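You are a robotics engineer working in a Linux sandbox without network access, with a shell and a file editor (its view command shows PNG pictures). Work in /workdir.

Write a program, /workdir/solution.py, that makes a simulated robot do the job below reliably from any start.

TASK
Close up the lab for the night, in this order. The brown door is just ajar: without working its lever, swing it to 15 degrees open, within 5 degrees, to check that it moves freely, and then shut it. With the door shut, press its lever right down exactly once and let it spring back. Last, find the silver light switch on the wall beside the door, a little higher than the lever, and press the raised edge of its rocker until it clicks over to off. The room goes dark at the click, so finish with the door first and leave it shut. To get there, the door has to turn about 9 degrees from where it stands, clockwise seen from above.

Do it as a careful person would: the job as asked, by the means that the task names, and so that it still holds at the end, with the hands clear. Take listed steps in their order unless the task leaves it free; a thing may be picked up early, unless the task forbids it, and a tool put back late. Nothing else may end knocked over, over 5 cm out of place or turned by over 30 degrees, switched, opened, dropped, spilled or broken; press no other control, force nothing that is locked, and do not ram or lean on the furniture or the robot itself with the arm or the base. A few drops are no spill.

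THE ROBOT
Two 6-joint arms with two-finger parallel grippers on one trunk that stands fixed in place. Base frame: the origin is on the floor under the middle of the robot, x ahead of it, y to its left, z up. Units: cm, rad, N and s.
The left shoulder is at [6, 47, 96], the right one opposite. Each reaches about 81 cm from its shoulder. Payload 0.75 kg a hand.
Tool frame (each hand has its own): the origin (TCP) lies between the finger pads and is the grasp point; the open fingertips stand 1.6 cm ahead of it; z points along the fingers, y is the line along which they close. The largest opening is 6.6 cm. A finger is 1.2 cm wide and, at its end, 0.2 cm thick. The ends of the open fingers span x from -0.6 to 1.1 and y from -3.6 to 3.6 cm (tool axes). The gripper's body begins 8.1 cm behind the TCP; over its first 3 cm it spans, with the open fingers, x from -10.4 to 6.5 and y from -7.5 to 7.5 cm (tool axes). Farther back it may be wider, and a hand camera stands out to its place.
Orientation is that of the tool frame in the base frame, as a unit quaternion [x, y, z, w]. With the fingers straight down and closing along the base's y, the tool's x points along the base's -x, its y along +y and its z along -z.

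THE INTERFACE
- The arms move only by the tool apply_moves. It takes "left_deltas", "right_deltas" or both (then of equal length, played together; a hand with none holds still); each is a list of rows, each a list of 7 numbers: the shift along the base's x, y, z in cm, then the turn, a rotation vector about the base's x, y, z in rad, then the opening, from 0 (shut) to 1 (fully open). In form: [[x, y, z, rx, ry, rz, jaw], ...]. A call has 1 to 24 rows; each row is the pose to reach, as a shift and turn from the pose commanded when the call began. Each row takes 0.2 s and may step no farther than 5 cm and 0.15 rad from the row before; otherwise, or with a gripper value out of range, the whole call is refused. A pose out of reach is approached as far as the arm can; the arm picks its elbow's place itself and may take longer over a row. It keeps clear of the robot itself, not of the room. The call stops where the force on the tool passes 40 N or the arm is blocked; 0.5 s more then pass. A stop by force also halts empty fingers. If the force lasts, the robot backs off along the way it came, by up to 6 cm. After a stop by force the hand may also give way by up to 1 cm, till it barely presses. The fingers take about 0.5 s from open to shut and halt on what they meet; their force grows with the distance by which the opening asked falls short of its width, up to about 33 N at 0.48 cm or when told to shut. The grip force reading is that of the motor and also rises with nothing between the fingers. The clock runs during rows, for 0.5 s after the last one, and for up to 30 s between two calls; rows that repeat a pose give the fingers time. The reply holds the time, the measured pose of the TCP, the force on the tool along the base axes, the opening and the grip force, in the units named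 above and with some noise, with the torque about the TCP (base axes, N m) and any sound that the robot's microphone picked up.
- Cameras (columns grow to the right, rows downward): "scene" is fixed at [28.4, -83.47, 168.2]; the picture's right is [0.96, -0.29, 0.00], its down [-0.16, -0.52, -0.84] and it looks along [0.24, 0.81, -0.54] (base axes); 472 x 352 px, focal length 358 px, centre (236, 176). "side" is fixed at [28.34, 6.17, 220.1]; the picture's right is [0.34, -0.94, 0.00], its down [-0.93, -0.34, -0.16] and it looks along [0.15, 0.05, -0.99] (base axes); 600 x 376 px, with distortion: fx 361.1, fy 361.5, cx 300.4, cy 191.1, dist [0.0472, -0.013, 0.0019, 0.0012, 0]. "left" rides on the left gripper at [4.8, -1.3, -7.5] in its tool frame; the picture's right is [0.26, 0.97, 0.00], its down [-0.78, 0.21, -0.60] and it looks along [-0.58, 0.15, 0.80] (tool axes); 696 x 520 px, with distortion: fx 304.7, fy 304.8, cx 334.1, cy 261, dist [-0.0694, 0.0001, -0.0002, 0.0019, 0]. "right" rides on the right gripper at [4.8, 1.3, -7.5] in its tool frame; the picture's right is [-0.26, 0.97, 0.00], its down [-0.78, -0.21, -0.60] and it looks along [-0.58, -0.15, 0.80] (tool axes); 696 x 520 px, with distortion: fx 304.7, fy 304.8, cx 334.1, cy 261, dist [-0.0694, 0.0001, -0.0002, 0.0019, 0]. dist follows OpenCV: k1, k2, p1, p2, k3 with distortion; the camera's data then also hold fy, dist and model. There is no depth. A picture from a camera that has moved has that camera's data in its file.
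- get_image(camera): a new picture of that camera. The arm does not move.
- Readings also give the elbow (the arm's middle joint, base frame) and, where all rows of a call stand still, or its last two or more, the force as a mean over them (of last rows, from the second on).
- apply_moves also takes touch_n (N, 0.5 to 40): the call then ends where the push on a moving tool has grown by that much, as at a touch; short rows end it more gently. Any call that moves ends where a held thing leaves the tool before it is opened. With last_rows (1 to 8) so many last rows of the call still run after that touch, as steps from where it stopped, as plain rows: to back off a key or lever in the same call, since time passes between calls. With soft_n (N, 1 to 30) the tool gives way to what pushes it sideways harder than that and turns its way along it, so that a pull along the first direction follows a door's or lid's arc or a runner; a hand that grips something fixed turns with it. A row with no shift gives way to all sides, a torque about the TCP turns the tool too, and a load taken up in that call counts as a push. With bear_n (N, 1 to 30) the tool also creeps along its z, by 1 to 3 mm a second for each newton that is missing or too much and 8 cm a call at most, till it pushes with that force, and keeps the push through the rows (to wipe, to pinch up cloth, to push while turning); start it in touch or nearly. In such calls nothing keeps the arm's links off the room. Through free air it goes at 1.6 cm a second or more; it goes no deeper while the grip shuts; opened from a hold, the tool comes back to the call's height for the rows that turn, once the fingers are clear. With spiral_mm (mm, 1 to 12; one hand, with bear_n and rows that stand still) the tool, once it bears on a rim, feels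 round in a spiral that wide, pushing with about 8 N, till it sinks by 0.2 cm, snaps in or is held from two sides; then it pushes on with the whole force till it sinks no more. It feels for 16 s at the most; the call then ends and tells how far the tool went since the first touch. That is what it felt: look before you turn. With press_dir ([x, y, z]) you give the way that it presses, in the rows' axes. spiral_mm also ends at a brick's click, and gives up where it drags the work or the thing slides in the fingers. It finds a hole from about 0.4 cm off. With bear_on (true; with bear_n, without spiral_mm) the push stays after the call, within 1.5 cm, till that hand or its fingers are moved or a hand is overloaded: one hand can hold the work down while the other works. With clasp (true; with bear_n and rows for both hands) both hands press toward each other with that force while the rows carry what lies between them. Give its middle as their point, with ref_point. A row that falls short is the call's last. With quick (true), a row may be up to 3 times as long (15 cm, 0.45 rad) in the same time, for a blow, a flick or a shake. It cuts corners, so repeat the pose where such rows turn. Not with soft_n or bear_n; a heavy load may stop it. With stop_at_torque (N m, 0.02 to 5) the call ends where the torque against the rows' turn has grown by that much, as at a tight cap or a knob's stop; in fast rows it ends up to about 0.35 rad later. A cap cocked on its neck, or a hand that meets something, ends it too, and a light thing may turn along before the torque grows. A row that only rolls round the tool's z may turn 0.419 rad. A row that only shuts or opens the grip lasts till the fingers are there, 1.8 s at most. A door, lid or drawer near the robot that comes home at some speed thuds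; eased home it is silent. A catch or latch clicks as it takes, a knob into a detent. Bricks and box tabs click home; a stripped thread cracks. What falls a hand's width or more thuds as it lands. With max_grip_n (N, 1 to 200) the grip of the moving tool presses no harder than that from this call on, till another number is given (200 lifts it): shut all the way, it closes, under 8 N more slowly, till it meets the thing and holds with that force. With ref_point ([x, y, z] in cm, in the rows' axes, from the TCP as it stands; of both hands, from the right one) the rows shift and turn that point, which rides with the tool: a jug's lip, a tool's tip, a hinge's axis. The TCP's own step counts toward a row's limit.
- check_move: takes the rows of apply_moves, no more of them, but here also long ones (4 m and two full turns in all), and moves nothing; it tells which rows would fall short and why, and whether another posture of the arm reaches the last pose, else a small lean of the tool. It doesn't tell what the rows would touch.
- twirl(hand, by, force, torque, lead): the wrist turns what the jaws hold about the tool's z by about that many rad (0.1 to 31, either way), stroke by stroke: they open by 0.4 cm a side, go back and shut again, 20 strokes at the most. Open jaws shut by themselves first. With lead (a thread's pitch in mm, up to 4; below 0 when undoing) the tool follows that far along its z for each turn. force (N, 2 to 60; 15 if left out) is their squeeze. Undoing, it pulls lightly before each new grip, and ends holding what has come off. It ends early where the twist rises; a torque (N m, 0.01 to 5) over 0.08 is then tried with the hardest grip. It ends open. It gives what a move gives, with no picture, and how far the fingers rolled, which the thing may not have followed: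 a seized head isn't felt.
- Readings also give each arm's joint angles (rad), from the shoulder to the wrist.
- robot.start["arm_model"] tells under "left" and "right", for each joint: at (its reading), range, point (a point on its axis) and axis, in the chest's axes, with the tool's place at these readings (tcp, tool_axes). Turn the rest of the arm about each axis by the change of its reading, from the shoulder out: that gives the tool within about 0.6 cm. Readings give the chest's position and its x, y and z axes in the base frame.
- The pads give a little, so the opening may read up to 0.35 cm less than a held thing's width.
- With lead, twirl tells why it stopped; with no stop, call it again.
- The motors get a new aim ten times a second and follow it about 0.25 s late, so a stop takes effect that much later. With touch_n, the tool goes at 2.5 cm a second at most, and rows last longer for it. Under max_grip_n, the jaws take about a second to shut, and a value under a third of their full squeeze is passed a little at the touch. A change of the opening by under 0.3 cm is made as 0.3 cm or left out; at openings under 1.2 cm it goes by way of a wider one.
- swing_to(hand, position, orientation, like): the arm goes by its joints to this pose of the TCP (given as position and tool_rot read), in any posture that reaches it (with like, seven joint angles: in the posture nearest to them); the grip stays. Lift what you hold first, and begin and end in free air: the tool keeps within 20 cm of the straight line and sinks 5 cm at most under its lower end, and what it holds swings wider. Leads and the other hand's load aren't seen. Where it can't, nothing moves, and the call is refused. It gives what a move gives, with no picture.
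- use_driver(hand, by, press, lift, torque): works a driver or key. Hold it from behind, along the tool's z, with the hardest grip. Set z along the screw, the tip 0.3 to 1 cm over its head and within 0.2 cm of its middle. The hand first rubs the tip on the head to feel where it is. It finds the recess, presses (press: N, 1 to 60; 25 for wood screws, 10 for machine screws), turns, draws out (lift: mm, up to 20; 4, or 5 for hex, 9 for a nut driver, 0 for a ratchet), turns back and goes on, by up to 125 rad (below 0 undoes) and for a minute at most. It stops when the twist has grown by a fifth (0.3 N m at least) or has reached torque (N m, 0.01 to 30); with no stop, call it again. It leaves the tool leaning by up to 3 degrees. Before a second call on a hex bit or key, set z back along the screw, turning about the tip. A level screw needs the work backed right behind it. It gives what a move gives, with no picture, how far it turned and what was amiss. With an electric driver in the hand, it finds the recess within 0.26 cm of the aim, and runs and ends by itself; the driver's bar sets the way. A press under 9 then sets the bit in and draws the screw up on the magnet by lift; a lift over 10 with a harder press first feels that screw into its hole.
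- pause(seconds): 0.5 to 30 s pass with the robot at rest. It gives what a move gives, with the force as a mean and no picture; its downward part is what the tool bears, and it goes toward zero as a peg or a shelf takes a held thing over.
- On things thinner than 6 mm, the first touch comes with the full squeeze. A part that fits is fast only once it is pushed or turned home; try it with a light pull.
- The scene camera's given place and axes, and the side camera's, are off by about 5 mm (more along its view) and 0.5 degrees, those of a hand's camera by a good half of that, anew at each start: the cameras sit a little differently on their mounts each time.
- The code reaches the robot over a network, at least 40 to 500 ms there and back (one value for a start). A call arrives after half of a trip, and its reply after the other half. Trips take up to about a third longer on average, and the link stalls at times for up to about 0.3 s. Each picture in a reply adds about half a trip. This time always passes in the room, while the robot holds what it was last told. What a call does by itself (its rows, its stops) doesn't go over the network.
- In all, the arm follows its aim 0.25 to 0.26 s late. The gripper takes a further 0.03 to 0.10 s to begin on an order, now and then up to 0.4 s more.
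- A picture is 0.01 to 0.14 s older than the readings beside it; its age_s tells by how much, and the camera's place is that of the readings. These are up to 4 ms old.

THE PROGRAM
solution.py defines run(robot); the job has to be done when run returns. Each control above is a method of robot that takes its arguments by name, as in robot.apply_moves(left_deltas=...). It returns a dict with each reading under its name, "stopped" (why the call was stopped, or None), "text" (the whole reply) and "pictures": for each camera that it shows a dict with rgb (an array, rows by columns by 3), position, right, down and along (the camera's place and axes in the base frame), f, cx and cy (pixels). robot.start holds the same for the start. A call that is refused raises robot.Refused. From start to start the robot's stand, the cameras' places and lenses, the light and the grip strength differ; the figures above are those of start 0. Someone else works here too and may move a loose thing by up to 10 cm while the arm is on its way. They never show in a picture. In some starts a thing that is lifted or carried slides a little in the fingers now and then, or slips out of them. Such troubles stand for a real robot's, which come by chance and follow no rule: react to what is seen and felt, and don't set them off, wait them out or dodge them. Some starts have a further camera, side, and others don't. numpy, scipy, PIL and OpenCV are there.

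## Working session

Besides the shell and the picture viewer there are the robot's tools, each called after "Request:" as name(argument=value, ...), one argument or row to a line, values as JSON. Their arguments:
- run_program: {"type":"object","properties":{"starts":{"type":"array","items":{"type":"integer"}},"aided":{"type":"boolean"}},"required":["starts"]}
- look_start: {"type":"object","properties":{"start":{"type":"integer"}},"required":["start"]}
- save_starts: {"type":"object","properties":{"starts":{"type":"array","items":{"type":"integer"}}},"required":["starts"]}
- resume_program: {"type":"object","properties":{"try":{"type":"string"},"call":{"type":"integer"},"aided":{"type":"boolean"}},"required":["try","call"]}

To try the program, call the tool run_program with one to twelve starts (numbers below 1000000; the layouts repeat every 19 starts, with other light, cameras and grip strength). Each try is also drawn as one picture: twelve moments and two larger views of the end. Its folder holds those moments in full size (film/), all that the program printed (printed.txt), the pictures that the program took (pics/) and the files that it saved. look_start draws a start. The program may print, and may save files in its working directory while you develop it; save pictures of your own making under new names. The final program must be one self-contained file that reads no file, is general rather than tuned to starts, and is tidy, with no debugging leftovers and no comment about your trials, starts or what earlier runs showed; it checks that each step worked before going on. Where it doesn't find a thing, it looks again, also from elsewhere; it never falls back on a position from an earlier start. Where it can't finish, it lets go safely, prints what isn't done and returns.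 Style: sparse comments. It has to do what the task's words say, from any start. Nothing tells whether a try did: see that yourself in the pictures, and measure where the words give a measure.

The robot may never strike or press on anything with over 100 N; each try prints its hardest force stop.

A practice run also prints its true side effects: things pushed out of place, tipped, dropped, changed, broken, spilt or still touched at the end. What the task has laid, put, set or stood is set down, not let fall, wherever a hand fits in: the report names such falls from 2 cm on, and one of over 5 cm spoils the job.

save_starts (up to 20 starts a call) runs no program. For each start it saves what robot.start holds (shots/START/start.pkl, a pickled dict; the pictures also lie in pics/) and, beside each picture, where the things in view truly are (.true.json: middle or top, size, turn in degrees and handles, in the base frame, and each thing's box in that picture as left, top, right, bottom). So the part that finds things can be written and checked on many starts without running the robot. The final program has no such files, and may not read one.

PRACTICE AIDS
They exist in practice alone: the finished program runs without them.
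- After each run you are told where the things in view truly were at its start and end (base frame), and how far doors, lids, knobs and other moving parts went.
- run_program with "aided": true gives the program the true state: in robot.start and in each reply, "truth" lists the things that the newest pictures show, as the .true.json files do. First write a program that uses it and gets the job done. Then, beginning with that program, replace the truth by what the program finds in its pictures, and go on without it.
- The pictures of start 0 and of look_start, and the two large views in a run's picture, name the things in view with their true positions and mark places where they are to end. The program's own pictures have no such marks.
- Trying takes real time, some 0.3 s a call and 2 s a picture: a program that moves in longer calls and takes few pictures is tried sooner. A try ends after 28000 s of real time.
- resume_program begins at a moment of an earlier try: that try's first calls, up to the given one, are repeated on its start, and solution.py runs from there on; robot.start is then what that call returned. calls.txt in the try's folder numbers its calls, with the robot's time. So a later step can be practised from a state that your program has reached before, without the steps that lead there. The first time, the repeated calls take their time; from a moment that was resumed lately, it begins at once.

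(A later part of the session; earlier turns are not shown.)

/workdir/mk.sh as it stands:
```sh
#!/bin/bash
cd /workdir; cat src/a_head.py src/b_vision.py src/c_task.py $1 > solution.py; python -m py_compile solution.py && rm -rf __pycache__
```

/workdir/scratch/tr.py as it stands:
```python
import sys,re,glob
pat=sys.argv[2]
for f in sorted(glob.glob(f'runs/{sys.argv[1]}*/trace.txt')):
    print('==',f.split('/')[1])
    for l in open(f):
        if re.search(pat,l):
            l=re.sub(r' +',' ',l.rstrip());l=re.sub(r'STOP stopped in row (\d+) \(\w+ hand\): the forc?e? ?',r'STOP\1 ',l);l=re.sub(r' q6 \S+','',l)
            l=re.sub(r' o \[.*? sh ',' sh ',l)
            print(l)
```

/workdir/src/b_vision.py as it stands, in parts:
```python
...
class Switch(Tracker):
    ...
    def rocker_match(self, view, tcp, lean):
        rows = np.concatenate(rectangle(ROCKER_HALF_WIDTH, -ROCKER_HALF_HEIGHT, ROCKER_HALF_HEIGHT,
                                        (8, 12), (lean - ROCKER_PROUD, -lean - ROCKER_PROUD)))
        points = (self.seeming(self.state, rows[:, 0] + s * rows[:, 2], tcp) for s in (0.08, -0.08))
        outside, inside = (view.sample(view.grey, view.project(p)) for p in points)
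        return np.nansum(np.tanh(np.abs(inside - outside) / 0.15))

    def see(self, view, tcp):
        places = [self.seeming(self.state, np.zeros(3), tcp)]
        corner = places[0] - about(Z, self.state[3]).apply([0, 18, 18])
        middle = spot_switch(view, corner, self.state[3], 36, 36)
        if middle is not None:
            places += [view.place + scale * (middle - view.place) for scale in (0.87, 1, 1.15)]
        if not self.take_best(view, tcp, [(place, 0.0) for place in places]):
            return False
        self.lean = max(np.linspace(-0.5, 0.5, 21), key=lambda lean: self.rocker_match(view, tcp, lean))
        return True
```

```bash
cd /workdir && python scratch/tr.py 020_start3000 'open_door|sightings|switch_off|see' | cut -c1-130
```

```text
== 020_start3000
3 sightings:415 t5.5 p [ 41.98 -47.01 103.85] loc F [2. 1. 8.] w 6.6 [6.0, -0.0, 7.0]
5 sightings:415 t7.8 p [ 42.34 -58.67 102.36] loc F [-7. 8. 4.] w 6.6 [6.0, -0.0, 7.0]
 see Door True sh [ 0. -0. 0.] m 68.70 [ 0. -0.]
7 sightings:420 t11.7 p [ 47.23 -52.56 102.71] loc [-20.24 -0.29 0.11] F [-10. -0. 3.] w 6.6 [6.0, -0.0, 7.0]
 see Door True sh [0.03 0.06 0.14] m 68.89 [ 0.25 -0.39]
9 open_door:438 t14.7 p [ 51.14 -52.78 102.12] loc [-16. 0.05 -0.12] F [-11. 0. 2.] w 6.6 [6.0, -0.0, 7.0]
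 see Door True sh [-0.01 -0.03 0.1 ] m 68.60 [ 0.25 -0.33]
11 open_door:439 t17.6 p [ 54.62 -52.77 102.14] loc [-12.54 0.38 -0.09] F [-11. -0. 1.] w 6.6 [6.0, -0.0, 7.0]
 see Door True sh [-0.02 -0.06 0.06] m 68.50 [ 0.23 -0.32]
13 open_door:441 t21.3 p [ 57.7 -55.99 102.5 ] loc [-9.07 -2.59 0.25] F [-12. 3. 2.] w 6.6 [6.0, -0.0, 7.0]
14 open_door:441 t22.4 p [ 60.42 -56.79 102.32] loc [-6.27 -3.07 0.07] F [-10. 3. 2.] w 6.6 [6.0, -0.0, 7.0]
15 open_door:442 t24.3 p [ 60.46 -56.97 102.3 ] loc [-6.21 -3.25 0.05] F [-10. 1. 3.] w 0.0 [6.0, -0.0, 7.0]
16 open_door:448 t26.2 p [ 60.51 -56.84 102.22] loc [-6.18 -3.11 -0.03] F [-7. 3. 4.] w 6.6 [6.0, -0.0, 7.0]
17 open_door:449 t27.8 p [ 55.01 -55.95 101.22] loc [-11.74 -2.87 -1.03] F [12. -1. -6.] w 6.6 [6.0, -0.0, 7.0]
18 open_door:450 t28.9 p [ 52.31 -52.81 102.34] loc [-14.79 -0.06 0.09] F [12. -2. -7.] w 6.6 [6.0, -0.0, 7.0]
 see Door True sh [0.01 0.02 0.06] m 68.47 [ 0.22 -0.5 ]
20 open_door:438 t31.8 p [ 51.06 -52.62 102.46] loc [-16.05 0.08 0.23] F [12. -2. -6.] w 6.6 [6.0, -0.0, 7.0]
 see Door True sh [0.02 0.04 0.04] m 68.34 [ 0.21 -0.33]
22 open_door:439 t34.7 p [ 54.04 -52.64 103.32] loc [-13.09 0.45 1.08] F [-10. -1. 2.] w 6.6 [6.0, -0.0, 7.0]
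 see Door True sh [-0.01 -0.04 0.07] m 68.16 [ 0.21 -0.51]
24 open_door:441 t37.7 p [ 57.87 -51.88 102.19] loc [-9.37 1.54 -0.02] F [-12. 0. 1.] w 6.6 [6.0, -0.0, 7.0]
25 open_door:441 t39.0 p [ 61.28 -51.98 102.28] loc [-5.97 1.82 0.07] F [-11. 1. 2.] w 6.6 [6.0, -0.0, 7.0]
26 open_door:442 t41.1 p [ 61.42 -52.14 102.11] loc [-5.81 1.68 -0.1 ] F [-9. -0. 0.] w 1.58 [5.9, 0.0, 7.0]
27 open_door:446 t46.6 p [ 51.37 -49.46 101.88] loc [-16.1 3.21 -0.33] F [11. -1. 1.] w 1.58 [14.3, 0.0, 7.0]
28 open_door:448 t48.5 p [ 51.34 -49.18 101.82] loc [-6.09 1.78 -0.39] F [ 8. -0. -4.] w 6.6 [14.3, -0.0, 7.0]
29 open_door:449 t50.2 p [ 45.7 -47.33 101.84] loc [-12.02 2.08 -0.37] F [12. 0. -6.] w 6.6 [14.3, -0.0, 7.0]
30 open_door:450 t51.4 p [ 42.24 -48.37 102.61] loc [-15.08 0.16 0.4 ] F [10. 6. -8.] w 6.6 [14.3, -0.0, 7.0]
 see Door True sh [0.08 0.09 0.31] m 68.45 [ 8.91 -0.4 ]
 see Door True sh [-0. 0.02 -0.08] m 68.40 [-6.23 -0.88]
 see Door True sh [-0.03 -0.03 -0.11] m 68.49 [-6.22 -0.58]
64 sightings:415 t113.0 p [ 42.15 47.04 103.77] loc F [ 3. -1. 8.] w 6.6 [0.0, -0.0, 7.0]
 see Switch True sh [-0.01 -0. -0.01] m 0.20 []
66 sightings:420 t115.4 p [ 52.63 44.69 103.21] loc [-21.35 0.18 -6.38] F [-10. 2. 3.] w 6.6 [0.0, -0.0, 7.0]
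 see Switch False sh [-0.01 -0. -0.01] m 0.20 []
68 sightings:420 t117.0 p [ 50.58 42.43 101.82] loc [-23.41 -2.07 -7.77] F [10. -0. -4.] w 6.6 [0.0, -0.0, 7.0]
 see Switch False sh [-0.01 -0. -0.01] m 0.20 []
70 sightings:420 t118.7 p [ 47.08 46.3 105.68] loc [-26.9 1.81 -3.91] F [11. -2. -8.] w 6.6 [0.0, -0.0, 7.0]
 see Switch False sh [-0.01 -0. -0.01] m 0.20 []
72 sightings:420 t120.8 p [ 43.71 40.74 101.51] loc [-30.29 -3.73 -8.08] F [3. 2. 9.] w 6.6 [0.0, -0.0, 7.0]
 see Switch False sh [-0.01 -0. -0.01] m 0.20 []
74 sightings:415 t122.6 p [ 42.24 35.18 101.77] loc [-31.78 -9.29 -7.82] F [ 0. 2. -13.] w 6.6 [0.0, -0.0, 7.0]
 see Switch True sh [-0.01 -0.01 -0.01] m 0.15 []
76 sightings:420 t125.3 p [ 53.05 43.8 112.74] loc [-20.96 -0.31 -6.17] F [-4. -1. -5.] w 6.6 [0.0, -0.0, 7.0]
 see Switch True sh [-0.03 -0.07 -0.02] m 0.25 []
78 sightings:420 t127.3 p [ 59.86 44.4 116.86] loc [-14.25 -0.08 -1.95] F [-13. -1. -3.] w 6.6 [0.0, -0.0, 7.0]
 see Switch True sh [-0.09 -0.07 -0.07] m 0.25 []
80 sightings:420 t129.1 p [ 64.81 44.61 118.35] loc [-9.41 -0.1 -0.54] F [-14. -1. -4.] w 6.6 [0.0, -0.0, 7.0]
 see Switch True sh [-0.1 0.01 -0.1 ] m 0.30 []
83 switch_off:548 t131.8 p [ 64.92 44.72 118.34] loc [-9.36 0.13 -0.62] F [-12. 1. -2.] w 0.19 [0.0, -0.0, 7.0]
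84 switch_off:550 t133.7 p [ 66.55 47.86 120.67] loc [-7.69 3.25 1.71] F [-15. -2. -5.] w 0.19 [0.0, -0.0, 7.0]
85 switch_off:550 t134.8 p [ 68.46 48. 120.64] loc [-5.78 3.37 1.68] F [-16. -3. -4.] w 0.19 [0.0, -0.0, 7.0]
86 switch_off:550 t136.0 p [ 70.4 48.05 120.58] loc [-3.84 3.39 1.62] F [-17. -1. -5.] w 0.19 [0.0, -0.0, 7.0]
87 switch_off:552 t140.5 p [ 72. 48.11 120.61] loc [-2.24 3.44 1.65] F [-18. -1. -6.] w 0.19 [0.0, -0.0, 7.0]
88 switch_off:552 t143.4 p [ 72.65 48.14 120.58] loc [-1.59 3.46 1.62] F [3. 0. 3.] w 0.19 STOP11 [0.0, -0.0, 7.0]
89 switch_off:554 t145.0 p [ 66.07 47.94 119.73] loc [-8.17 3.33 0.77] F [18. 0. 2.] w 0.19 [0.0, -0.0, 7.0]
90 switch_off:555 t146.9 p [ 65.95 47.94 119.85] loc [-8.29 3.33 0.89] F [14. 0. 2.] w 6.57 [0.0, -0.0, 7.0]
92 sightings:415 t150.5 p [ 41.56 59.18 105.43] loc [-32.56 14.84 -13.53] F [ 3. -1. 8.] w 6.57 [0.0, -0.0, 7.0]
 see Switch True sh [-0.01 0. -0.02] m 0.25 []
94 sightings:420 t153.4 p [ 52.59 45.02 112.37] loc [-21.24 0.22 -6.59] F [-11. 2. -2.] w 6.57 [0.0, -0.0, 7.0]
 see Switch True sh [-0.06 0.13 -0.03] m 0.25 []
96 sightings:420 t155.4 p [ 59.96 44.29 115.88] loc [-14.19 -0.2 -2.87] F [-13. 0. -2.] w 6.57 [0.0, -0.0, 7.0]
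 see Switch True sh [-0.07 0.04 -0.11] m 0.25 []
98 sightings:420 t157.2 p [ 64.99 44.54 118.29] loc [-9.23 -0.02 -0.61] F [-14. -0. -4.] w 6.57 [0.0, -0.0, 7.0]
 see Switch True sh [-0.1 0.01 -0.15] m 0.30 []
101 switch_off:548 t160.0 p [ 65.13 44.53 118.31] loc [-9.16 -0.07 -0.71] F [-9. -1. -1.] w 0.15 [0.0, -0.0, 7.0]
102 switch_off:550 t161.3 p [ 66.44 44.62 120.73] loc [-7.85 0.03 1.71] F [-16. 1. -4.] w 0.15 [0.0, -0.0, 7.0]
103 switch_off:550 t162.7 p [ 68.65 44.5 120.7 ] loc [-5.64 -0.08 1.68] F [-16. -0. -5.] w 0.15 [0.0, -0.0, 7.0]
104 switch_off:550 t163.8 p [ 70.43 44.43 120.69] loc [-3.86 -0.14 1.67] F [-17. -1. -6.] w 0.15 [0.0, -0.0, 7.0]
105 switch_off:552 t168.4 p [ 72.01 44.5 120.71] loc [-2.28 -0.06 1.69] F [-18. -0. -5.] w 0.15 click [0.0, -0.0, -6.9]
106 switch_off:552 t169.9 p [ 72.09 44.51 120.69] loc [-2.2 -0.05 1.67] F [-6. -1. 0.] w 0.15 STOP4 [0.0, -0.0, -7.0]
107 switch_off:554 t171.3 p [ 65.84 44.67 119.8 ] loc [-8.45 0.07 0.78] F [18. 0. 2.] w 0.15 [0.0, -0.0, -7.0]
108 switch_off:555 t173.2 p [ 65.66 44.64 119.84] loc [-8.63 0.04 0.82] F [12. -1. -2.] w 6.6 [0.0, -0.0, -7.0]
```

```bash
cd /workdir && ./mk.sh && cat solution.py | sed -n '46,400p' | sed -n '52,260p'
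```

```text
    return sides + ends


def spot_lever(view):
    """Where the lever's spindle seems to be: a grey plate and bar with brown all round."""
    w, low, high = PLATE_HALF_WIDTH, PLATE_BOTTOM, PLATE_TOP
    heights = np.linspace(low + 0.7, high - 0.7, 7)
    grey = [[[0, s * (w - 0.7), z] for s in (-1, 1) for z in heights],
            [BAR[0] + t * (BAR[1] - BAR[0]) for t in (0.2, 0.6, 1.0)]]
    wood = [[[0, s * (w + 0.9), z] for z in heights if abs(z) > 2] for s in (-1, 1)]
    wood += [[[0, y, z] for y in (-1, 0, 1)] for z in (low - 0.9, high + 0.9)]
    brown = cv2.GaussianBlur(view.brown, (0, 0), 1.2)
    brown = np.clip((brown - np.percentile(brown, 92)) / 0.13 + 1.4, 0, 1)
    hollow = cv2.morphologyEx(brown, cv2.MORPH_BLACKHAT, np.ones((101, 101), np.uint8))
    yaw = about(Z, -AJAR)

    def level(places, part):
        return view.sample(brown, view.project(places[:, None] + yaw.apply(part))).mean(axis=1)

    found = [np.zeros((1, 4))]
    for depth in 8 * 1.04 ** np.arange(85):
        stride = max(3, int(0.35 * view.focal[0] / depth))
        pixels = stride * np.argwhere(hollow[::stride, ::stride] > 0.4)[:, ::-1]
        if not len(pixels):
            continue
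        places = view.place + depth * view.rays(pixels) - (low + high) / 2 * Z
        places = places[np.all((places > SEARCHED[0]) & (places < SEARCHED[1]), axis=1)]
        plate, bar = (level(places, part) for part in grey)
        around = np.array([level(places, part) for part in wood])
        score = (around.min(axis=0) + around.mean(axis=0)) / 2 - 0.8 * plate - 0.2 * bar
        found.append(np.c_[places, score][score > 0.4])
    places, score = np.hsplit(np.concatenate(found), [3])
    if score.max() < 0.5:
        return None
    return np.median(places[score[:, 0] > score.max() - 0.04], axis=0)


def spot_switch(view, corner, yaw, width, height):
    """Where a square plate seems to be on a bare stretch of wall, given by its lower right corner."""
    cell = 0.25
    z, y = np.mgrid[0:height:cell, 0:width:cell]
    wall = corner + y[..., None] * about(Z, yaw).apply(Y) + z[..., None] * Z
    grey = view.sample(view.grey, view.project(wall))
    unseen = np.isnan(grey)
    dz, dy = (np.nan_to_num(np.tanh(np.abs(g) / 0.03)) for g in np.gradient(grey))

    def box(image, tall, wide, up=0.0, left=0.0):
        mean = uniform_filter(image, (round(tall / cell) | 1, round(wide / cell) | 1))
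        return np.roll(mean, (-round(up / cell), -round(left / cell)), (0, 1))

    sides = np.array([box(dy, 7, 1.5, left=s * SWITCH_HALF) for s in (-1, 1)]
                     + [box(dz, 1.5, 7, up=s * SWITCH_HALF) for s in (-1, 1)])
    busy = np.maximum(dy, dz)
    ring = (box(busy, 19, 19) * 19 ** 2 - box(busy, 14, 14) * 14 ** 2) / (19 ** 2 - 14 ** 2)
    score = (sides.min(axis=0) + sides.mean(axis=0)) / 2 - 1.5 * ring
    score[uniform_filter(np.float32(unseen), round(9 / cell), mode="constant", cval=1) > 0.01] = -1
    best = np.unravel_index(np.argmax(score), score.shape)
    return wall[best] if score[best] > 0.15 else None


class Tracker:
    """Fits a thing's edges in hand pictures, together with the error of the hand's readings.

    state: the thing's origin (0:3) and yaw (3), the hand's lasting tilt (4:7), its further
    tilt (7:10) and shift (10:13) in the newest picture, and then the thing's own measures.
    passing: the spread of those entries that are new with each picture.
    """
    searches = ()

    def __init__(self, origin, yaw, own=(), own_lasting=(), own_passing=()):
        self.state = np.r_[origin, yaw, np.zeros(9), own]
        self.cov = np.diag(np.r_[[5.0] * 3, [4.0] * 4, np.zeros(6), own_lasting] ** 2)
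        self.passing = np.r_[np.zeros(7), [0.5] * 3, [0.2] * 3, own_passing]

    def pose(self, state):
        return state[:3], about(Z, state[3])

    @staticmethod
    def tilt(state):
        return Rot.from_rotvec(np.radians(state[4:7] + state[7:10]))

    def seeming(self, state, points, tcp):
        """Where the thing's points seem to lie, going by the readings."""
        origin, axes = self.pose(state)
        shifted = origin + axes.apply(points) - state[10:13]
        return tcp + self.tilt(state).apply(shifted - tcp, inverse=True)

    def target(self, point, tool, state=None):
        """The readings at which the hand is at this point and orientation of the thing."""
        state = self.state if state is None else state
        origin, axes = self.pose(state)
        return origin + axes.apply(point) - state[10:13], self.tilt(state).inv() * axes * tool

    def local(self, tcp):
        origin, axes = self.pose(self.state)
        return axes.apply(tcp + self.state[10:13] - origin, inverse=True)

    def prior(self):
        return np.r_[self.state[:7], np.zeros(6), self.state[13:]]

    def fit(self, view, tcp, seen_at, offset):
        """Score, state and covariance, if the edges fit. The search begins this offset from the
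        prior state, shifted so that the origin seems to be at seen_at."""
        prior = self.prior()
        lasting = self.passing == 0
        firmness = np.linalg.inv(self.cov * np.outer(lasting, lasting) + np.diag(self.passing ** 2))
        state = prior + offset
        state[10:13] = self.tilt(state).apply(self.seeming(state, np.zeros(3), tcp) - seen_at)

        def pixels(s, shift=(0.0, 0.0)):
            rows = np.concatenate(self.edges(s))
            points = rows[:, 0] + shift[0] * rows[:, 1] + shift[1] * rows[:, 2]
            return view.project(self.seeming(s, points, tcp))

        for reach in self.searches:
            at = pixels(state)
            along = pixels(state, (0.1, 0)) - at
            normal = along[:, ::-1] * [1, -1] / (np.linalg.norm(along, axis=1)[:, None] + 1e-9)
            normal *= np.sign(np.sum(normal * (pixels(state, (0, 0.1)) - at), axis=1))[:, None]
            steps = np.arange(-reach, reach + 0.1, 0.5)
            line = at[:, None] + steps[:, None] * normal[:, None]
            contrast = np.nan_to_num(self.contrast(view, line, normal[:, None]))
            found = at + steps[contrast.argmax(axis=1)][:, None] * normal
            strength = contrast.max(axis=1)
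            clear = strength > 1

            def misses(s):
                return np.sum((pixels(s) - found) * normal, axis=1)

            for _ in range(3):
                miss = misses(state)
                nudges = 0.01 * np.eye(len(state))
                slope = np.array([misses(state + nudge) - miss for nudge in nudges]).T / 0.01
                weight = clear / (1 + (miss / max(1.2, reach / 3)) ** 2) / 1.5 ** 2
                information = firmness + slope.T @ (weight[:, None] * slope)
                state = state - np.linalg.solve(
                    information, slope.T @ (weight * miss) + firmness @ (state - prior))
        miss = misses(state)
        fits = clear & (np.abs(miss) < 2)
        parts = np.split(fits, np.cumsum([len(e) for e in self.edges(state)])[:-1])
        surprise = (state - prior) @ firmness @ (state - prior)
        score = np.mean(np.tanh(strength / 5) / (1 + (miss / 2) ** 2)) - surprise / 200
        if fits.mean() < 0.6 or min(part.mean() for part in parts[:5]) < 0.3 or surprise > 60:
            return None
        return score, state, np.linalg.inv(information)

    def take_best(self, view, tcp, guesses):
        """Takes in the best fit from these guesses; tells whether there was one."""
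        fits = list(filter(None, (self.fit(view, tcp, *guess) for guess in guesses)))
        if fits:
            _, self.state, self.cov = max(fits, key=lambda fit: fit[0])
        return bool(fits)


class Door(Tracker):
    """Its own measures are the way from spindle to hinge, its turn and the lever's."""
    searches = (30, 20, 10, 5, 3)

    def __init__(self, spindle):
        super().__init__(spindle, -AJAR, [75, 0, 0], [10, 0, 0], [0, 0.01, 15])

    radius = property(lambda self: self.state[13])
    turn = property(lambda self: self.state[14])
    lever = property(lambda self: self.state[15])

    def pose(self, state):
        axes = about(Z, state[3] - state[14])
        hinge = state[:3] + about(Z, state[3]).apply(state[13] * Y)
        return hinge - axes.apply(state[13] * Y), axes

    def turned(self, turn):
        return np.r_[self.state[:14], turn, 0.0]

    def prior(self):
        return np.r_[super().prior()[:15], 0.0]

    def edges(self, state):
        parts = rectangle(PLATE_HALF_WIDTH, PLATE_BOTTOM, PLATE_TOP, (24, 8))
        parts[1] = parts[1][np.abs(parts[1][:, 0, 2]) > 1.8]
        bar = np.concatenate([edge(a + s * BAR_RADIUS * Z, b + s * BAR_RADIUS * Z, s * Z, 6)
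                              for a, b in zip(BAR, BAR[1:]) for s in (-1, 1)])
        hinge_side = edge([0, state[13], -22], [0, state[13], 22], -Y, 16)
        return parts + [bar @ about(X, state[15]).as_matrix(), hinge_side]

    @staticmethod
    def contrast(view, pixels, normal):
        strip = pixels + np.multiply.outer([-4, -2, 0, 2, 4], normal[..., ::-1] * [1, -1])
        outside, inside = (view.sample(view.brown, strip + s * normal) for s in (1.5, -1.5))
        return (outside - inside).mean(axis=0) / 0.035

    def see(self, view, tcp):
        places = (spot_lever(view), self.seeming(self.state, np.zeros(3), tcp))
        yaw, lever = np.eye(len(self.state))[[3, 15]]
        offsets = (0.0, -5 * yaw, 5 * yaw, 14 * lever, 28 * lever)
        guesses = [(place, offset) for place in places if place is not None for offset in offsets]
        if not self.take_best(view, tcp, guesses):
            return False
        self.passing[14] = 4.0  # the first picture defines turn 0
        return True


class Switch(Tracker):
    """Follows the plate; lean is how much farther the rocker's top stands out than its middle."""
    searches = (8, 6, 4, 3)

    def __init__(self, middle, yaw):
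        super().__init__(middle, yaw)
        self.passing *= 2  # the arm's posture changes more between its pictures
        self.lean = 0.0
```

```bash
cd /workdir && python - <<'E'
s=open('src/b_vision.py').read()
def rep(old,new):
    global s
    assert s.count(old)==1,old
    s=s.replace(old,new)
rep('"""Where a square plate seems to be on a bare stretch of wall, given by its lower right corner."""','"""Where a square plate seems to be on the bare wall above and to the left of corner."""')
rep('''        self.lean = max(np.linspace(-0.5, 0.5, 21), key=lambda lean: self.rocker_match(view, tcp, lean))
''','''        leans = np.linspace(-0.5, 0.5, 21)
        self.lean = max(leans, key=lambda lean: self.rocker_match(view, tcp, lean))
''')
open('src/b_vision.py','w').write(s)
E
./mk.sh; awk 'length>100' solution.py; python -m pyflakes solution.py 2>&1 | head; wc -l solution.py; grep -n 'open(\|print\|truth\|#' solution.py; sed -n '/def rocker_match/,$p' solution.py
```

```text
python3.13: No module named pyflakes
579 solution.py
10:# The job, in degrees.
14:# The fittings, in cm. Their axes: x into the door or wall, y to the left, z up; the origin
15:# is where the lever's spindle leaves the door's face, or the middle of the switch plate's face.
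19:LATCH_STROKE = 1.5  # degrees of the door, from meeting the strike to shut
23:# The hand, in cm from the TCP: the fingertips, where they begin to bear on the leaf, and the
24:# open upper pad's edge toward the spindle.
28:# The base frame, in cm: the box that is searched for the lever, and an x clear of the door.
294:        self.passing[14] = 4.0  # the first picture defines turn 0
304:        self.passing *= 2  # the arm's posture changes more between its pictures
314:        # Capped, so that the innermost clear step wins: the underside makes a second one.
475:    # The latch's bevel gives only to a brisk push; the last bit is eased home.
506:    down = 0.04 * ahead - Z  # leaning in keeps the unlatched door home
574:        print("Done.")
576:        print(f"Stopped, as {trouble}. Not done: {', '.join(to_do)}.")
    def rocker_match(self, view, tcp, lean):
        rows = np.concatenate(rectangle(ROCKER_HALF_WIDTH, -ROCKER_HALF_HEIGHT, ROCKER_HALF_HEIGHT,
                                        (8, 12), (lean - ROCKER_PROUD, -lean - ROCKER_PROUD)))
        points = (self.seeming(self.state, rows[:, 0] + s * rows[:, 2], tcp) for s in (0.08, -0.08))
        outside, inside = (view.sample(view.grey, view.project(p)) for p in points)
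        return np.nansum(np.tanh(np.abs(inside - outside) / 0.15))

    def see(self, view, tcp):
        places = [self.seeming(self.state, np.zeros(3), tcp)]
        corner = places[0] - about(Z, self.state[3]).apply([0, 18, 18])
        middle = spot_switch(view, corner, self.state[3], 36, 36)
        if middle is not None:
            places += [view.place + scale * (middle - view.place) for scale in (0.87, 1, 1.15)]
        if not self.take_best(view, tcp, [(place, 0.0) for place in places]):
            return False
        leans = np.linspace(-0.5, 0.5, 21)
        self.lean = max(leans, key=lambda lean: self.rocker_match(view, tcp, lean))
        return True

class Hand:
    """One arm with its gripper and camera, and its latest readings."""

    def __init__(self, robot, side):
        self.robot, self.side, self.reply = robot, side, robot.start
        self.jaw, self.raised = 1.0, False

    def reading(self, name):
        return np.array(self.reply[f"{self.side}_{name}"], float)

    position = property(lambda self: self.reading("position"))
    orientation = property(lambda self: Rot.from_quat(self.reading("tool_rot")))

    def look(self):
        return View(self.robot.get_image(camera=self.side)["pictures"][self.side])

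    def play(self, rows, **options):
        """Runs rows of shift and turn; tells whether the call was stopped."""
        rows = [[*map(float, row), self.jaw] for row in rows]
        self.reply = self.robot.apply_moves(**{f"{self.side}_deltas": rows}, **options)
        return bool(self.reply["stopped"])

    def shift(self, way, turn=(0, 0, 0), step=2.5, **options):
        count = np.ceil(max(np.linalg.norm(way) / step, np.linalg.norm(turn) / 0.1))
        count = int(np.clip(count, 1, 24))
        return self.play([np.r_[way, turn] * (k + 1) / count for k in range(count)], **options)

    def goto(self, position, orientation, step=2.5):
        for _ in range(3):
            self.shift(position - self.position,
                       (orientation * self.orientation.inv()).as_rotvec(), step)
            if np.linalg.norm(position - self.position) < 3:
                return
        raise Trouble(f"the {self.side} hand can't get to {np.round(position)}")

    def set_jaw(self, jaw):
        self.jaw = jaw
        self.play(np.zeros((4, 6)))

    def face_forward(self, roll):
        """Swings from fingers down to fingers level, by the joints: the wrist passes straight."""
        place = self.position + [12, 0, -8]
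        posture = [0.0, -0.3, 0.0, 2.4, 0.0, -0.5, float(np.radians(roll))]
        self.reply = self.robot.swing_to(hand=self.side, position=place.tolist(), like=posture,
                                         orientation=facing(roll=roll).as_quat().tolist())
        self.raised = True

    def withdraw(self):
        """Lets go and draws straight back to where the door can't be touched."""
        if self.raised:
            if self.jaw == 0:
                self.set_jaw(1.0)
            self.shift(min(0.0, CLEAR_X - self.position[0]) * X)


def inspect(hand, thing, point, tool):
    """Measures the thing from this point in front of it, or else from farther back."""
    for aside in ([0, 0, 0], [-3, -2, -1], [-6, 2, 2], [-9, -4, -3]):
        hand.goto(*thing.target(np.add(point, aside), tool))
        if thing.see(hand.look(), hand.position):
            return
    raise Trouble(f"lost sight of the {type(thing).__name__.lower()}")


def fixed_views(robot):
    cameras = [camera for camera in ("scene", "side") if camera in robot.start["pictures"]]
    return (View(robot.get_image(camera=camera)["pictures"][camera]) for camera in cameras)


def viewpoints(hand, hints, offset):
    """Places to search from: in front of what other pictures show, then all round."""
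    here = hand.position
    yield from (np.r_[here[0], hint[1:] + offset] for hint in hints if hint is not None)
    yield from (here + [0, y, z] for z in (-4, -14, 6) for y in (0, -12, 12))


def sightings(hand, places, tool, spot, track, approach):
    """Searches from these places; yields a tracker whenever closer looks agree with the first."""
    for place in places:
        with suppress(Trouble):
            hand.goto(place, tool)
            view = hand.look()
            origin = spot(view)
            if origin is not None and (thing := track(origin)).see(view, hand.position):
                for point in approach:
                    inspect(hand, thing, point, tool)
                yield thing


def find_door(hand):
    views = chain([View(hand.robot.start["pictures"][hand.side])], fixed_views(hand.robot))
    hand.face_forward(DOOR_ROLL)
    places = viewpoints(hand, map(spot_lever, views), [-5, 0])
    for door in sightings(hand, places, DOOR_TOOL, spot_lever, Door, [[-20, 0, 0]]):
        return door
    raise Trouble("the door's lever was not found")


def open_door(hand, door):
    """Pulls the door along its arc by the root of the lever, where a pull can't turn it."""
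    tool = facing(roll=DOOR_ROLL + 2)
    grip = np.array([BAR[0, 0], 1.6, 0.2])
    for _ in range(4):
        inspect(hand, door, [-16, 0, 0], tool)
        inspect(hand, door, [-12.5, 0.5, 0], tool)
        for gap in (3, 0):
            hand.goto(*door.target(grip - gap * X, tool), step=1.5)
        hand.set_jaw(0.0)
        if BAR_RADIUS < hand.reading("gripper_width") < 3.5 * BAR_RADIUS:
            turns = np.linspace(door.turn, OPENING_TURN + 0.5, 25)
            arc = np.array([door.target(grip, tool, door.turned(turn))[0] for turn in turns])
            hand.play(np.c_[arc - arc[0], np.outer(np.radians(turns[0] - turns), Z)][1:])
            door.state = door.turned(OPENING_TURN)
        hand.set_jaw(1.0)
        hand.shift(hand.orientation.apply(-6 * Z), step=1.5)
        inspect(hand, door, [-15, 0, 0], tool)
        if abs(door.turn - OPENING_TURN) < 2.5:
            return
    raise Trouble(f"the door stands at {AJAR + door.turn:.0f} degrees")


def push_door(hand, door):
    """Pushes the leaf above the lever up to the strike, feels that, and presses the latch home."""
    def pose(turn, gap=0.0):
        return door.target([-PUSH_REACH - gap, 0, PLATE_TOP + 4.5], DOOR_TOOL, door.turned(turn))

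    ahead = door.pose(door.turned(-AJAR))[1].apply(X)
    resisting = min(door.turn, LATCH_STROKE - AJAR)
    hand.jaw = 0.05
    for gap in (12, 6, 3):
        hand.goto(*pose(door.turn, gap))
    hand.goto(*pose(resisting, 1.0), step=0.75)
    hand.shift(2 * ahead, step=0.08, touch_n=7)
    felt = hand.position @ ahead + np.radians(resisting + AJAR) * door.radius
    home = min(felt, pose(-AJAR)[0] @ ahead + 0.5)

    def way_left():
        return max(0.0, home - hand.position @ ahead)

    # The latch's bevel gives only to a brisk push; the last bit is eased home.
    for _ in range(3):
        if way_left() > 1.0:
            hand.shift((way_left() + 0.5) * ahead)
    hand.shift((way_left() + 1.0) * ahead, step=0.1)
    door.state = door.turned(-AJAR)
    hand.shift(-12 * ahead)
    hand.jaw = 1.0


def shut_door(hand, door):
    """Pushes till the door is home and the lever is level, which it is only with the latch out."""
    pushes = 0
    while door.turn > LATCH_STROKE / 2 - AJAR or abs(door.lever) > 5:
        if pushes == 6:
            raise Trouble("the latch does not take")
        push_door(hand, door)
        inspect(hand, door, [-15, 0, 0], DOOR_TOOL)
        pushes += 1


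def press_lever(hand, door):
    """Bears on the bar with the upper finger till the lever meets its stop, then lets it up."""
    def angle():
        _, y, z = door.local(hand.position) + UPPER_PAD
        return np.degrees(np.arctan2(-z, y) + np.arcsin(min(1, BAR_RADIUS / np.hypot(y, z))))

    around = np.array([BAR[1, 0] + 0.3, 7.2, 0.0])
    for gap in (10, 6, 3, 0):
        hand.goto(*door.target(around - gap * X, DOOR_TOOL), step=1.5)
    ahead = door.pose(door.state)[1].apply(X)
    down = 0.04 * ahead - Z  # leaning in keeps the unlatched door home
    hand.shift(3 * down, step=0.6)
    angles, unloaded = [angle()], hand.reading("ft_force")[2]
    for _ in range(14):
        blocked = hand.shift(0.9 * down, step=0.45) or hand.reading("ft_force")[2] > unloaded + 20
        angles.append(angle())
        at_stop = angles[-1] > LEVER_STROKE - 10 and (blocked or np.ptp(angles[-3:]) < 3)
        if at_stop or blocked or angles[-1] > LEVER_STROKE + 20:
            break
    for _ in range(5):
        below = -door.local(hand.position)[2]
        if below > 1.2:
            hand.shift((below - 0.5) * Z, step=1.0)
    hand.shift(-7 * ahead, step=1.5)
    inspect(hand, door, [-15, 0, 0], DOOR_TOOL)
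    shut_door(hand, door)
    if not at_stop:
        raise Trouble("the lever's stop was not felt")


def find_switch(hand, door):
    """Sightings of the switch on the wall beyond the hinge, in the plane of the shut door."""
    spindle, axes = door.pose(door.state)
    yaw = door.state[3] - door.turn

    def spot(view):
        return spot_switch(view, spindle + axes.apply([-1.5, door.radius, -5]), yaw, 70, 50)

    hand.face_forward(0)
    places = viewpoints(hand, map(spot, fixed_views(hand.robot)), [0, -12])
    approach = [[-21, 0, -6], [-14, 0, -2.5], [-9.5, 0, -0.5]]
    return sightings(hand, places, SWITCH_TOOL, spot, lambda middle: Switch(middle, yaw), approach)


def switch_off(hand, door):
    """Presses the rocker's raised end with the shut fingertips till the room is dark."""
    switches = (switch for switch in find_switch(hand, door) if abs(switch.lean) > 0.1)
    trouble = "the light switch was not found"
    for force, switch in zip((8, 12, 16, 20), switches):
        lit = np.median(hand.look().grey)
        raised_end = [-ROCKER_PROUD, 0, 0.3 + np.copysign(1.7, switch.lean)]
        touching = raised_end - SWITCH_TOOL.apply(FINGERTIP * Z)
        ahead = switch.pose(switch.state)[1].apply(X)
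        hand.set_jaw(0.03)
        for gap in (5.5, 3.5, 1.6):
            hand.goto(*switch.target(touching - gap * X, SWITCH_TOOL), step=1.0)
        for _ in range(2):
            if hand.shift(1.5 * ahead, step=0.08, touch_n=force):
                break
        hand.shift(-7 * ahead)
        hand.set_jaw(1.0)
        if np.median(hand.look().grey) < lit - 1:
            return
        trouble = "the rocker does not click over"
    raise Trouble(trouble)


def run(robot):
    right, left = Hand(robot, "right"), Hand(robot, "left")
    to_do = ["swing the door open", "shut the door", "press the lever", "switch the light off"]
    try:
        door = find_door(right)
        for step in (open_door, shut_door, press_lever):
            step(right, door)
            to_do.pop(0)
        right.withdraw()
        switch_off(left, door)
        left.withdraw()
        print("Done.")
    except (Trouble, robot.Refused) as trouble:
        print(f"Stopped, as {trouble}. Not done: {', '.join(to_do)}.")
        for hand in (right, left):
            with suppress(robot.Refused):
                hand.withdraw()
```

Request:
run_program(
  starts=[4000,4001,4002,4003,4004,4005,4006,4007,4008,4009,4010,4011],
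)

```text
start 4000: the program ran to its end; ended at 118 s after 68 calls; force stops 2, the hardest at 40 N; side effects: none; picture: runs/021_start4000/film.png
truly, at the start (base frame, cm): door middle [73.1, -20.0, 99.9], turned to 6.0 degrees (shut 0.0, open 100.0); door lever middle [70.1, -48.7, 102.1], turned to -0.0 degrees (shut 0.0, open 40.0); light switch rocker middle [73.4, 45.0, 119.3], turned to 7.0 degrees (shut -7.0, open 7.0)
truly, at the end (base frame, cm): door middle [77.2, -20.0, 99.9], turned to -0.0 degrees (shut 0.0, open 100.0); door lever middle [77.2, -48.9, 102.1], turned to -0.0 degrees (shut 0.0, open 40.0); light switch rocker middle [73.4, 45.0, 119.3], turned to -7.0 degrees (shut -7.0, open 7.0)
truly, parts that move: door turns from 0 (shut) to 100 (open) degrees: 6 at the start, 0 to 14.4 on the way, -0 at the end; door lever turns from 0 (shut) to 40 (open) degrees: -0 at the start, -0 to 40 on the way, -0 at the end; light switch rocker turns from -7 (shut) to 7 (open) degrees: 7 at the start, -7 to 7 on the way, -7 at the end
Done.

start 4001: the program ran to its end; ended at 109 s after 67 calls; force stops 1, the hardest at 40 N; side effects: none; picture: runs/021_start4001/film.png
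truly, at the start (base frame, cm): door middle [73.1, -20.0, 99.9], turned to 6.0 degrees (shut 0.0, open 100.0); door lever middle [70.1, -48.7, 102.1], turned to -0.0 degrees (shut 0.0, open 40.0); light switch rocker middle [73.4, 45.0, 119.3], turned to 7.0 degrees (shut -7.0, open 7.0)
truly, at the end (base frame, cm): door middle [77.2, -20.0, 99.9], turned to -0.0 degrees (shut 0.0, open 100.0); door lever middle [77.2, -48.9, 102.1], turned to -0.0 degrees (shut 0.0, open 40.0); light switch rocker middle [73.4, 45.0, 119.3], turned to -7.0 degrees (shut -7.0, open 7.0)
truly, parts that move: door turns from 0 (shut) to 100 (open) degrees: 6 at the start, 0 to 14.9 on the way, -0 at the end; door lever turns from 0 (shut) to 40 (open) degrees: -0 at the start, -0 to 40 on the way, -0 at the end; light switch rocker turns from -7 (shut) to 7 (open) degrees: 7 at the start, -7 to 7 on the way, -7 at the end
Done.

start 4002: the program ran to its end; ended at 108 s after 67 calls; force stops 1, the hardest at 40 N; side effects: none; picture: runs/021_start4002/film.png
truly, at the start (base frame, cm): door middle [73.1, -20.0, 99.9], turned to 6.0 degrees (shut 0.0, open 100.0); door lever middle [70.1, -48.7, 102.1], turned to -0.0 degrees (shut 0.0, open 40.0); light switch rocker middle [73.4, 45.0, 119.3], turned to 7.0 degrees (shut -7.0, open 7.0)
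truly, at the end (base frame, cm): door middle [77.2, -20.0, 99.9], turned to 0.0 degrees (shut 0.0, open 100.0); door lever middle [77.2, -48.9, 102.1], turned to -0.0 degrees (shut 0.0, open 40.0); light switch rocker middle [73.4, 45.0, 119.3], turned to -7.0 degrees (shut -7.0, open 7.0)
truly, parts that move: door turns from 0 (shut) to 100 (open) degrees: 6 at the start, -0 to 14.1 on the way, 0 at the end; door lever turns from 0 (shut) to 40 (open) degrees: -0 at the start, -0 to 40 on the way, -0 at the end; light switch rocker turns from -7 (shut) to 7 (open) degrees: 7 at the start, -7 to 7 on the way, -7 at the end
Done.

start 4003: the program ran to its end; ended at 123 s after 68 calls; force stops 2, the hardest at 40 N; side effects: none; picture: runs/021_start4003/film.png
truly, at the start (base frame, cm): door middle [73.1, -20.0, 99.9], turned to 6.0 degrees (shut 0.0, open 100.0); door lever middle [70.1, -48.7, 102.1], turned to -0.0 degrees (shut 0.0, open 40.0); light switch rocker middle [73.4, 45.0, 119.3], turned to 7.0 degrees (shut -7.0, open 7.0)
truly, at the end (base frame, cm): door middle [77.2, -20.0, 99.9], turned to 0.0 degrees (shut 0.0, open 100.0); door lever middle [77.2, -48.9, 102.1], turned to -0.0 degrees (shut 0.0, open 40.0); light switch rocker middle [73.4, 45.0, 119.3], turned to -7.0 degrees (shut -7.0, open 7.0)
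truly, parts that move: door turns from 0 (shut) to 100 (open) degrees: 6 at the start, 0 to 14.6 on the way, 0 at the end; door lever turns from 0 (shut) to 40 (open) degrees: -0 at the start, -0 to 40 on the way, -0 at the end; light switch rocker turns from -7 (shut) to 7 (open) degrees: 7 at the start, -7 to 7 on the way, -7 at the end
Done.

start 4004: the program ran to its end; ended at 106 s after 68 calls; force stops 2, the hardest at 40 N; side effects: none; picture: runs/021_start4004/film.png
truly, at the start (base frame, cm): door middle [73.1, -20.0, 99.9], turned to 6.0 degrees (shut 0.0, open 100.0); door lever middle [70.1, -48.7, 102.1], turned to -0.0 degrees (shut 0.0, open 40.0); light switch rocker middle [73.4, 45.0, 119.3], turned to 7.0 degrees (shut -7.0, open 7.0)
truly, at the end (base frame, cm): door middle [77.2, -20.0, 99.9], turned to 0.0 degrees (shut 0.0, open 100.0); door lever middle [77.2, -48.9, 102.1], turned to -0.0 degrees (shut 0.0, open 40.0); light switch rocker middle [73.4, 45.0, 119.3], turned to -7.0 degrees (shut -7.0, open 7.0)
truly, parts that move: door turns from 0 (shut) to 100 (open) degrees: 6 at the start, -0 to 14.9 on the way, 0 at the end; door lever turns from 0 (shut) to 40 (open) degrees: -0 at the start, -0 to 40 on the way, -0 at the end; light switch rocker turns from -7 (shut) to 7 (open) degrees: 7 at the start, -7 to 7 on the way, -7 at the end
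Done.

start 4005: the program ran to its end; ended at 123 s after 68 calls; force stops 1, the hardest at 40 N; side effects: none; picture: runs/021_start4005/film.png
truly, at the start (base frame, cm): door middle [73.1, -20.0, 99.9], turned to 6.0 degrees (shut 0.0, open 100.0); door lever middle [70.1, -48.7, 102.1], turned to -0.0 degrees (shut 0.0, open 40.0); light switch rocker middle [73.4, 45.0, 119.3], turned to 7.0 degrees (shut -7.0, open 7.0)
truly, at the end (base frame, cm): door middle [77.2, -20.0, 99.9], turned to -0.0 degrees (shut 0.0, open 100.0); door lever middle [77.2, -48.9, 102.1], turned to -0.0 degrees (shut 0.0, open 40.0); light switch rocker middle [73.4, 45.0, 119.3], turned to -7.0 degrees (shut -7.0, open 7.0)
truly, parts that move: door turns from 0 (shut) to 100 (open) degrees: 6 at the start, 0 to 14.7 on the way, -0 at the end; door lever turns from 0 (shut) to 40 (open) degrees: -0 at the start, -0 to 40 on the way, -0 at the end; light switch rocker turns from -7 (shut) to 7 (open) degrees: 7 at the start, -7 to 7 on the way, -7 at the end
Done.

start 4006: the program ran to its end; ended at 118 s after 69 calls; force stops 1, the hardest at 40 N; side effects: none; picture: runs/021_start4006/film.png
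truly, at the start (base frame, cm): door middle [73.1, -20.0, 99.9], turned to 6.0 degrees (shut 0.0, open 100.0); door lever middle [70.1, -48.7, 102.1], turned to -0.0 degrees (shut 0.0, open 40.0); light switch rocker middle [73.4, 45.0, 119.3], turned to 7.0 degrees (shut -7.0, open 7.0)
truly, at the end (base frame, cm): door middle [77.2, -20.0, 99.9], turned to 0.0 degrees (shut 0.0, open 100.0); door lever middle [77.2, -48.9, 102.1], turned to -0.0 degrees (shut 0.0, open 40.0); light switch rocker middle [73.4, 45.0, 119.3], turned to -7.0 degrees (shut -7.0, open 7.0)
truly, parts that move: door turns from 0 (shut) to 100 (open) degrees: 6 at the start, -0 to 14.9 on the way, 0 at the end; door lever turns from 0 (shut) to 40 (open) degrees: -0 at the start, -0 to 40 on the way, -0 at the end; light switch rocker turns from -7 (shut) to 7 (open) degrees: 7 at the start, -7 to 7 on the way, -7 at the end
Done.

start 4007: the program ran to its end; ended at 113 s after 68 calls; force stops 1, the hardest at 40 N; side effects: none; picture: runs/021_start4007/film.png
truly, at the start (base frame, cm): door middle [73.1, -20.0, 99.9], turned to 6.0 degrees (shut 0.0, open 100.0); door lever middle [70.1, -48.7, 102.1], turned to -0.0 degrees (shut 0.0, open 40.0); light switch rocker middle [73.4, 45.0, 119.3], turned to 7.0 degrees (shut -7.0, open 7.0)
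truly, at the end (base frame, cm): door middle [77.2, -20.0, 99.9], turned to -0.0 degrees (shut 0.0, open 100.0); door lever middle [77.2, -48.9, 102.1], turned to -0.0 degrees (shut 0.0, open 40.0); light switch rocker middle [73.4, 45.0, 119.3], turned to -7.0 degrees (shut -7.0, open 7.0)
truly, parts that move: door turns from 0 (shut) to 100 (open) degrees: 6 at the start, -0 to 14.5 on the way, -0 at the end; door lever turns from 0 (shut) to 40 (open) degrees: -0 at the start, -0 to 40 on the way, -0 at the end; light switch rocker turns from -7 (shut) to 7 (open) degrees: 7 at the start, -7 to 7 on the way, -7 at the end
Done.

start 4008: the program ran to its end; ended at 117 s after 68 calls; force stops 1, the hardest at 40 N; side effects: none; picture: runs/021_start4008/film.png
truly, at the start (base frame, cm): door middle [73.1, -20.0, 99.9], turned to 6.0 degrees (shut 0.0, open 100.0); door lever middle [70.1, -48.7, 102.1], turned to -0.0 degrees (shut 0.0, open 40.0); light switch rocker middle [73.4, 45.0, 119.3], turned to 7.0 degrees (shut -7.0, open 7.0)
truly, at the end (base frame, cm): door middle [77.2, -20.0, 99.9], turned to -0.0 degrees (shut 0.0, open 100.0); door lever middle [77.2, -48.9, 102.1], turned to -0.0 degrees (shut 0.0, open 40.0); light switch rocker middle [73.4, 45.0, 119.3], turned to -7.0 degrees (shut -7.0, open 7.0)
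truly, parts that move: door turns from 0 (shut) to 100 (open) degrees: 6 at the start, -0 to 14.4 on the way, -0 at the end; door lever turns from 0 (shut) to 40 (open) degrees: -0 at the start, -0 to 40 on the way, -0 at the end; light switch rocker turns from -7 (shut) to 7 (open) degrees: 7 at the start, -7 to 7 on the way, -7 at the end
Done.

start 4009: the program ran to its end; ended at 110 s after 68 calls; force stops 1, the hardest at 40 N; side effects: none; picture: runs/021_start4009/film.png
truly, at the start (base frame, cm): door middle [73.1, -15.0, 99.9], turned to 6.0 degrees (shut 0.0, open 100.0); door lever middle [70.1, -43.7, 102.1], turned to -0.0 degrees (shut 0.0, open 40.0); light switch rocker middle [73.4, 50.0, 119.3], turned to 7.0 degrees (shut -7.0, open 7.0)
truly, at the end (base frame, cm): door middle [77.2, -15.0, 99.9], turned to 0.0 degrees (shut 0.0, open 100.0); door lever middle [77.2, -43.9, 102.1], turned to -0.0 degrees (shut 0.0, open 40.0); light switch rocker middle [73.4, 50.0, 119.3], turned to -7.0 degrees (shut -7.0, open 7.0)
truly, parts that move: door turns from 0 (shut) to 100 (open) degrees: 6 at the start, 0 to 14.2 on the way, 0 at the end; door lever turns from 0 (shut) to 40 (open) degrees: -0 at the start, -0 to 40 on the way, -0 at the end; light switch rocker turns from -7 (shut) to 7 (open) degrees: 7 at the start, -7 to 7 on the way, -7 at the end
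Done.

start 4010: the program ran to its end; ended at 114 s after 68 calls; force stops 3, the hardest at 42 N; side effects: none; picture: runs/021_start4010/film.png
truly, at the start (base frame, cm): door middle [73.1, -25.0, 99.9], turned to 6.0 degrees (shut 0.0, open 100.0); door lever middle [70.1, -53.7, 102.1], turned to -0.0 degrees (shut 0.0, open 40.0); light switch rocker middle [73.4, 40.0, 119.3], turned to 7.0 degrees (shut -7.0, open 7.0)
truly, at the end (base frame, cm): door middle [77.2, -25.0, 99.9], turned to 0.0 degrees (shut 0.0, open 100.0); door lever middle [77.2, -53.9, 102.1], turned to -0.0 degrees (shut 0.0, open 40.0); light switch rocker middle [73.4, 40.0, 119.3], turned to -7.0 degrees (shut -7.0, open 7.0)
truly, parts that move: door turns from 0 (shut) to 100 (open) degrees: 6 at the start, -0 to 14.9 on the way, 0 at the end; door lever turns from 0 (shut) to 40 (open) degrees: -0 at the start, -0 to 40 on the way, -0 at the end; light switch rocker turns from -7 (shut) to 7 (open) degrees: 7 at the start, -7 to 7 on the way, -7 at the end
Done.

start 4011: the program ran to its end; ended at 110 s after 67 calls; force stops 1, the hardest at 40 N; side effects: none; picture: runs/021_start4011/film.png
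truly, at the start (base frame, cm): door middle [73.1, -20.0, 99.9], turned to 6.0 degrees (shut 0.0, open 100.0); door lever middle [70.1, -48.7, 102.1], turned to -0.0 degrees (shut 0.0, open 40.0); light switch rocker middle [73.4, 45.0, 119.3], turned to 7.0 degrees (shut -7.0, open 7.0)
truly, at the end (base frame, cm): door middle [77.2, -20.0, 99.9], turned to -0.0 degrees (shut 0.0, open 100.0); door lever middle [77.2, -48.9, 102.1], turned to -0.0 degrees (shut 0.0, open 40.0); light switch rocker middle [73.4, 45.0, 119.3], turned to -7.0 degrees (shut -7.0, open 7.0)
truly, parts that move: door turns from 0 (shut) to 100 (open) degrees: 6 at the start, 0 to 14.6 on the way, -0 at the end; door lever turns from 0 (shut) to 40 (open) degrees: -0 at the start, -0 to 40 on the way, -0 at the end; light switch rocker turns from -7 (shut) to 7 (open) degrees: 7 at the start, -7 to 7 on the way, -7 at the end
Done.
```

```bash
cd /workdir && ls runs | tail -20 && ls runs/021_start4010 2>/dev/null; wc -l solution.py; grep -n "open(\|pickle\|np.load\|imwrite\|truth" solution.py
```

```text
019_start2005
019_start2006
019_start2007
019_start2008
019_start2009
020_start2001
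020_start2002
020_start3000
021_start4000
021_start4001
021_start4002
021_start4003
021_start4004
021_start4005
021_start4006
021_start4007
021_start4008
021_start4009
021_start4010
021_start4011
calls.txt
film
film.png
pics
printed.txt
solution.py
579 solution.py
```

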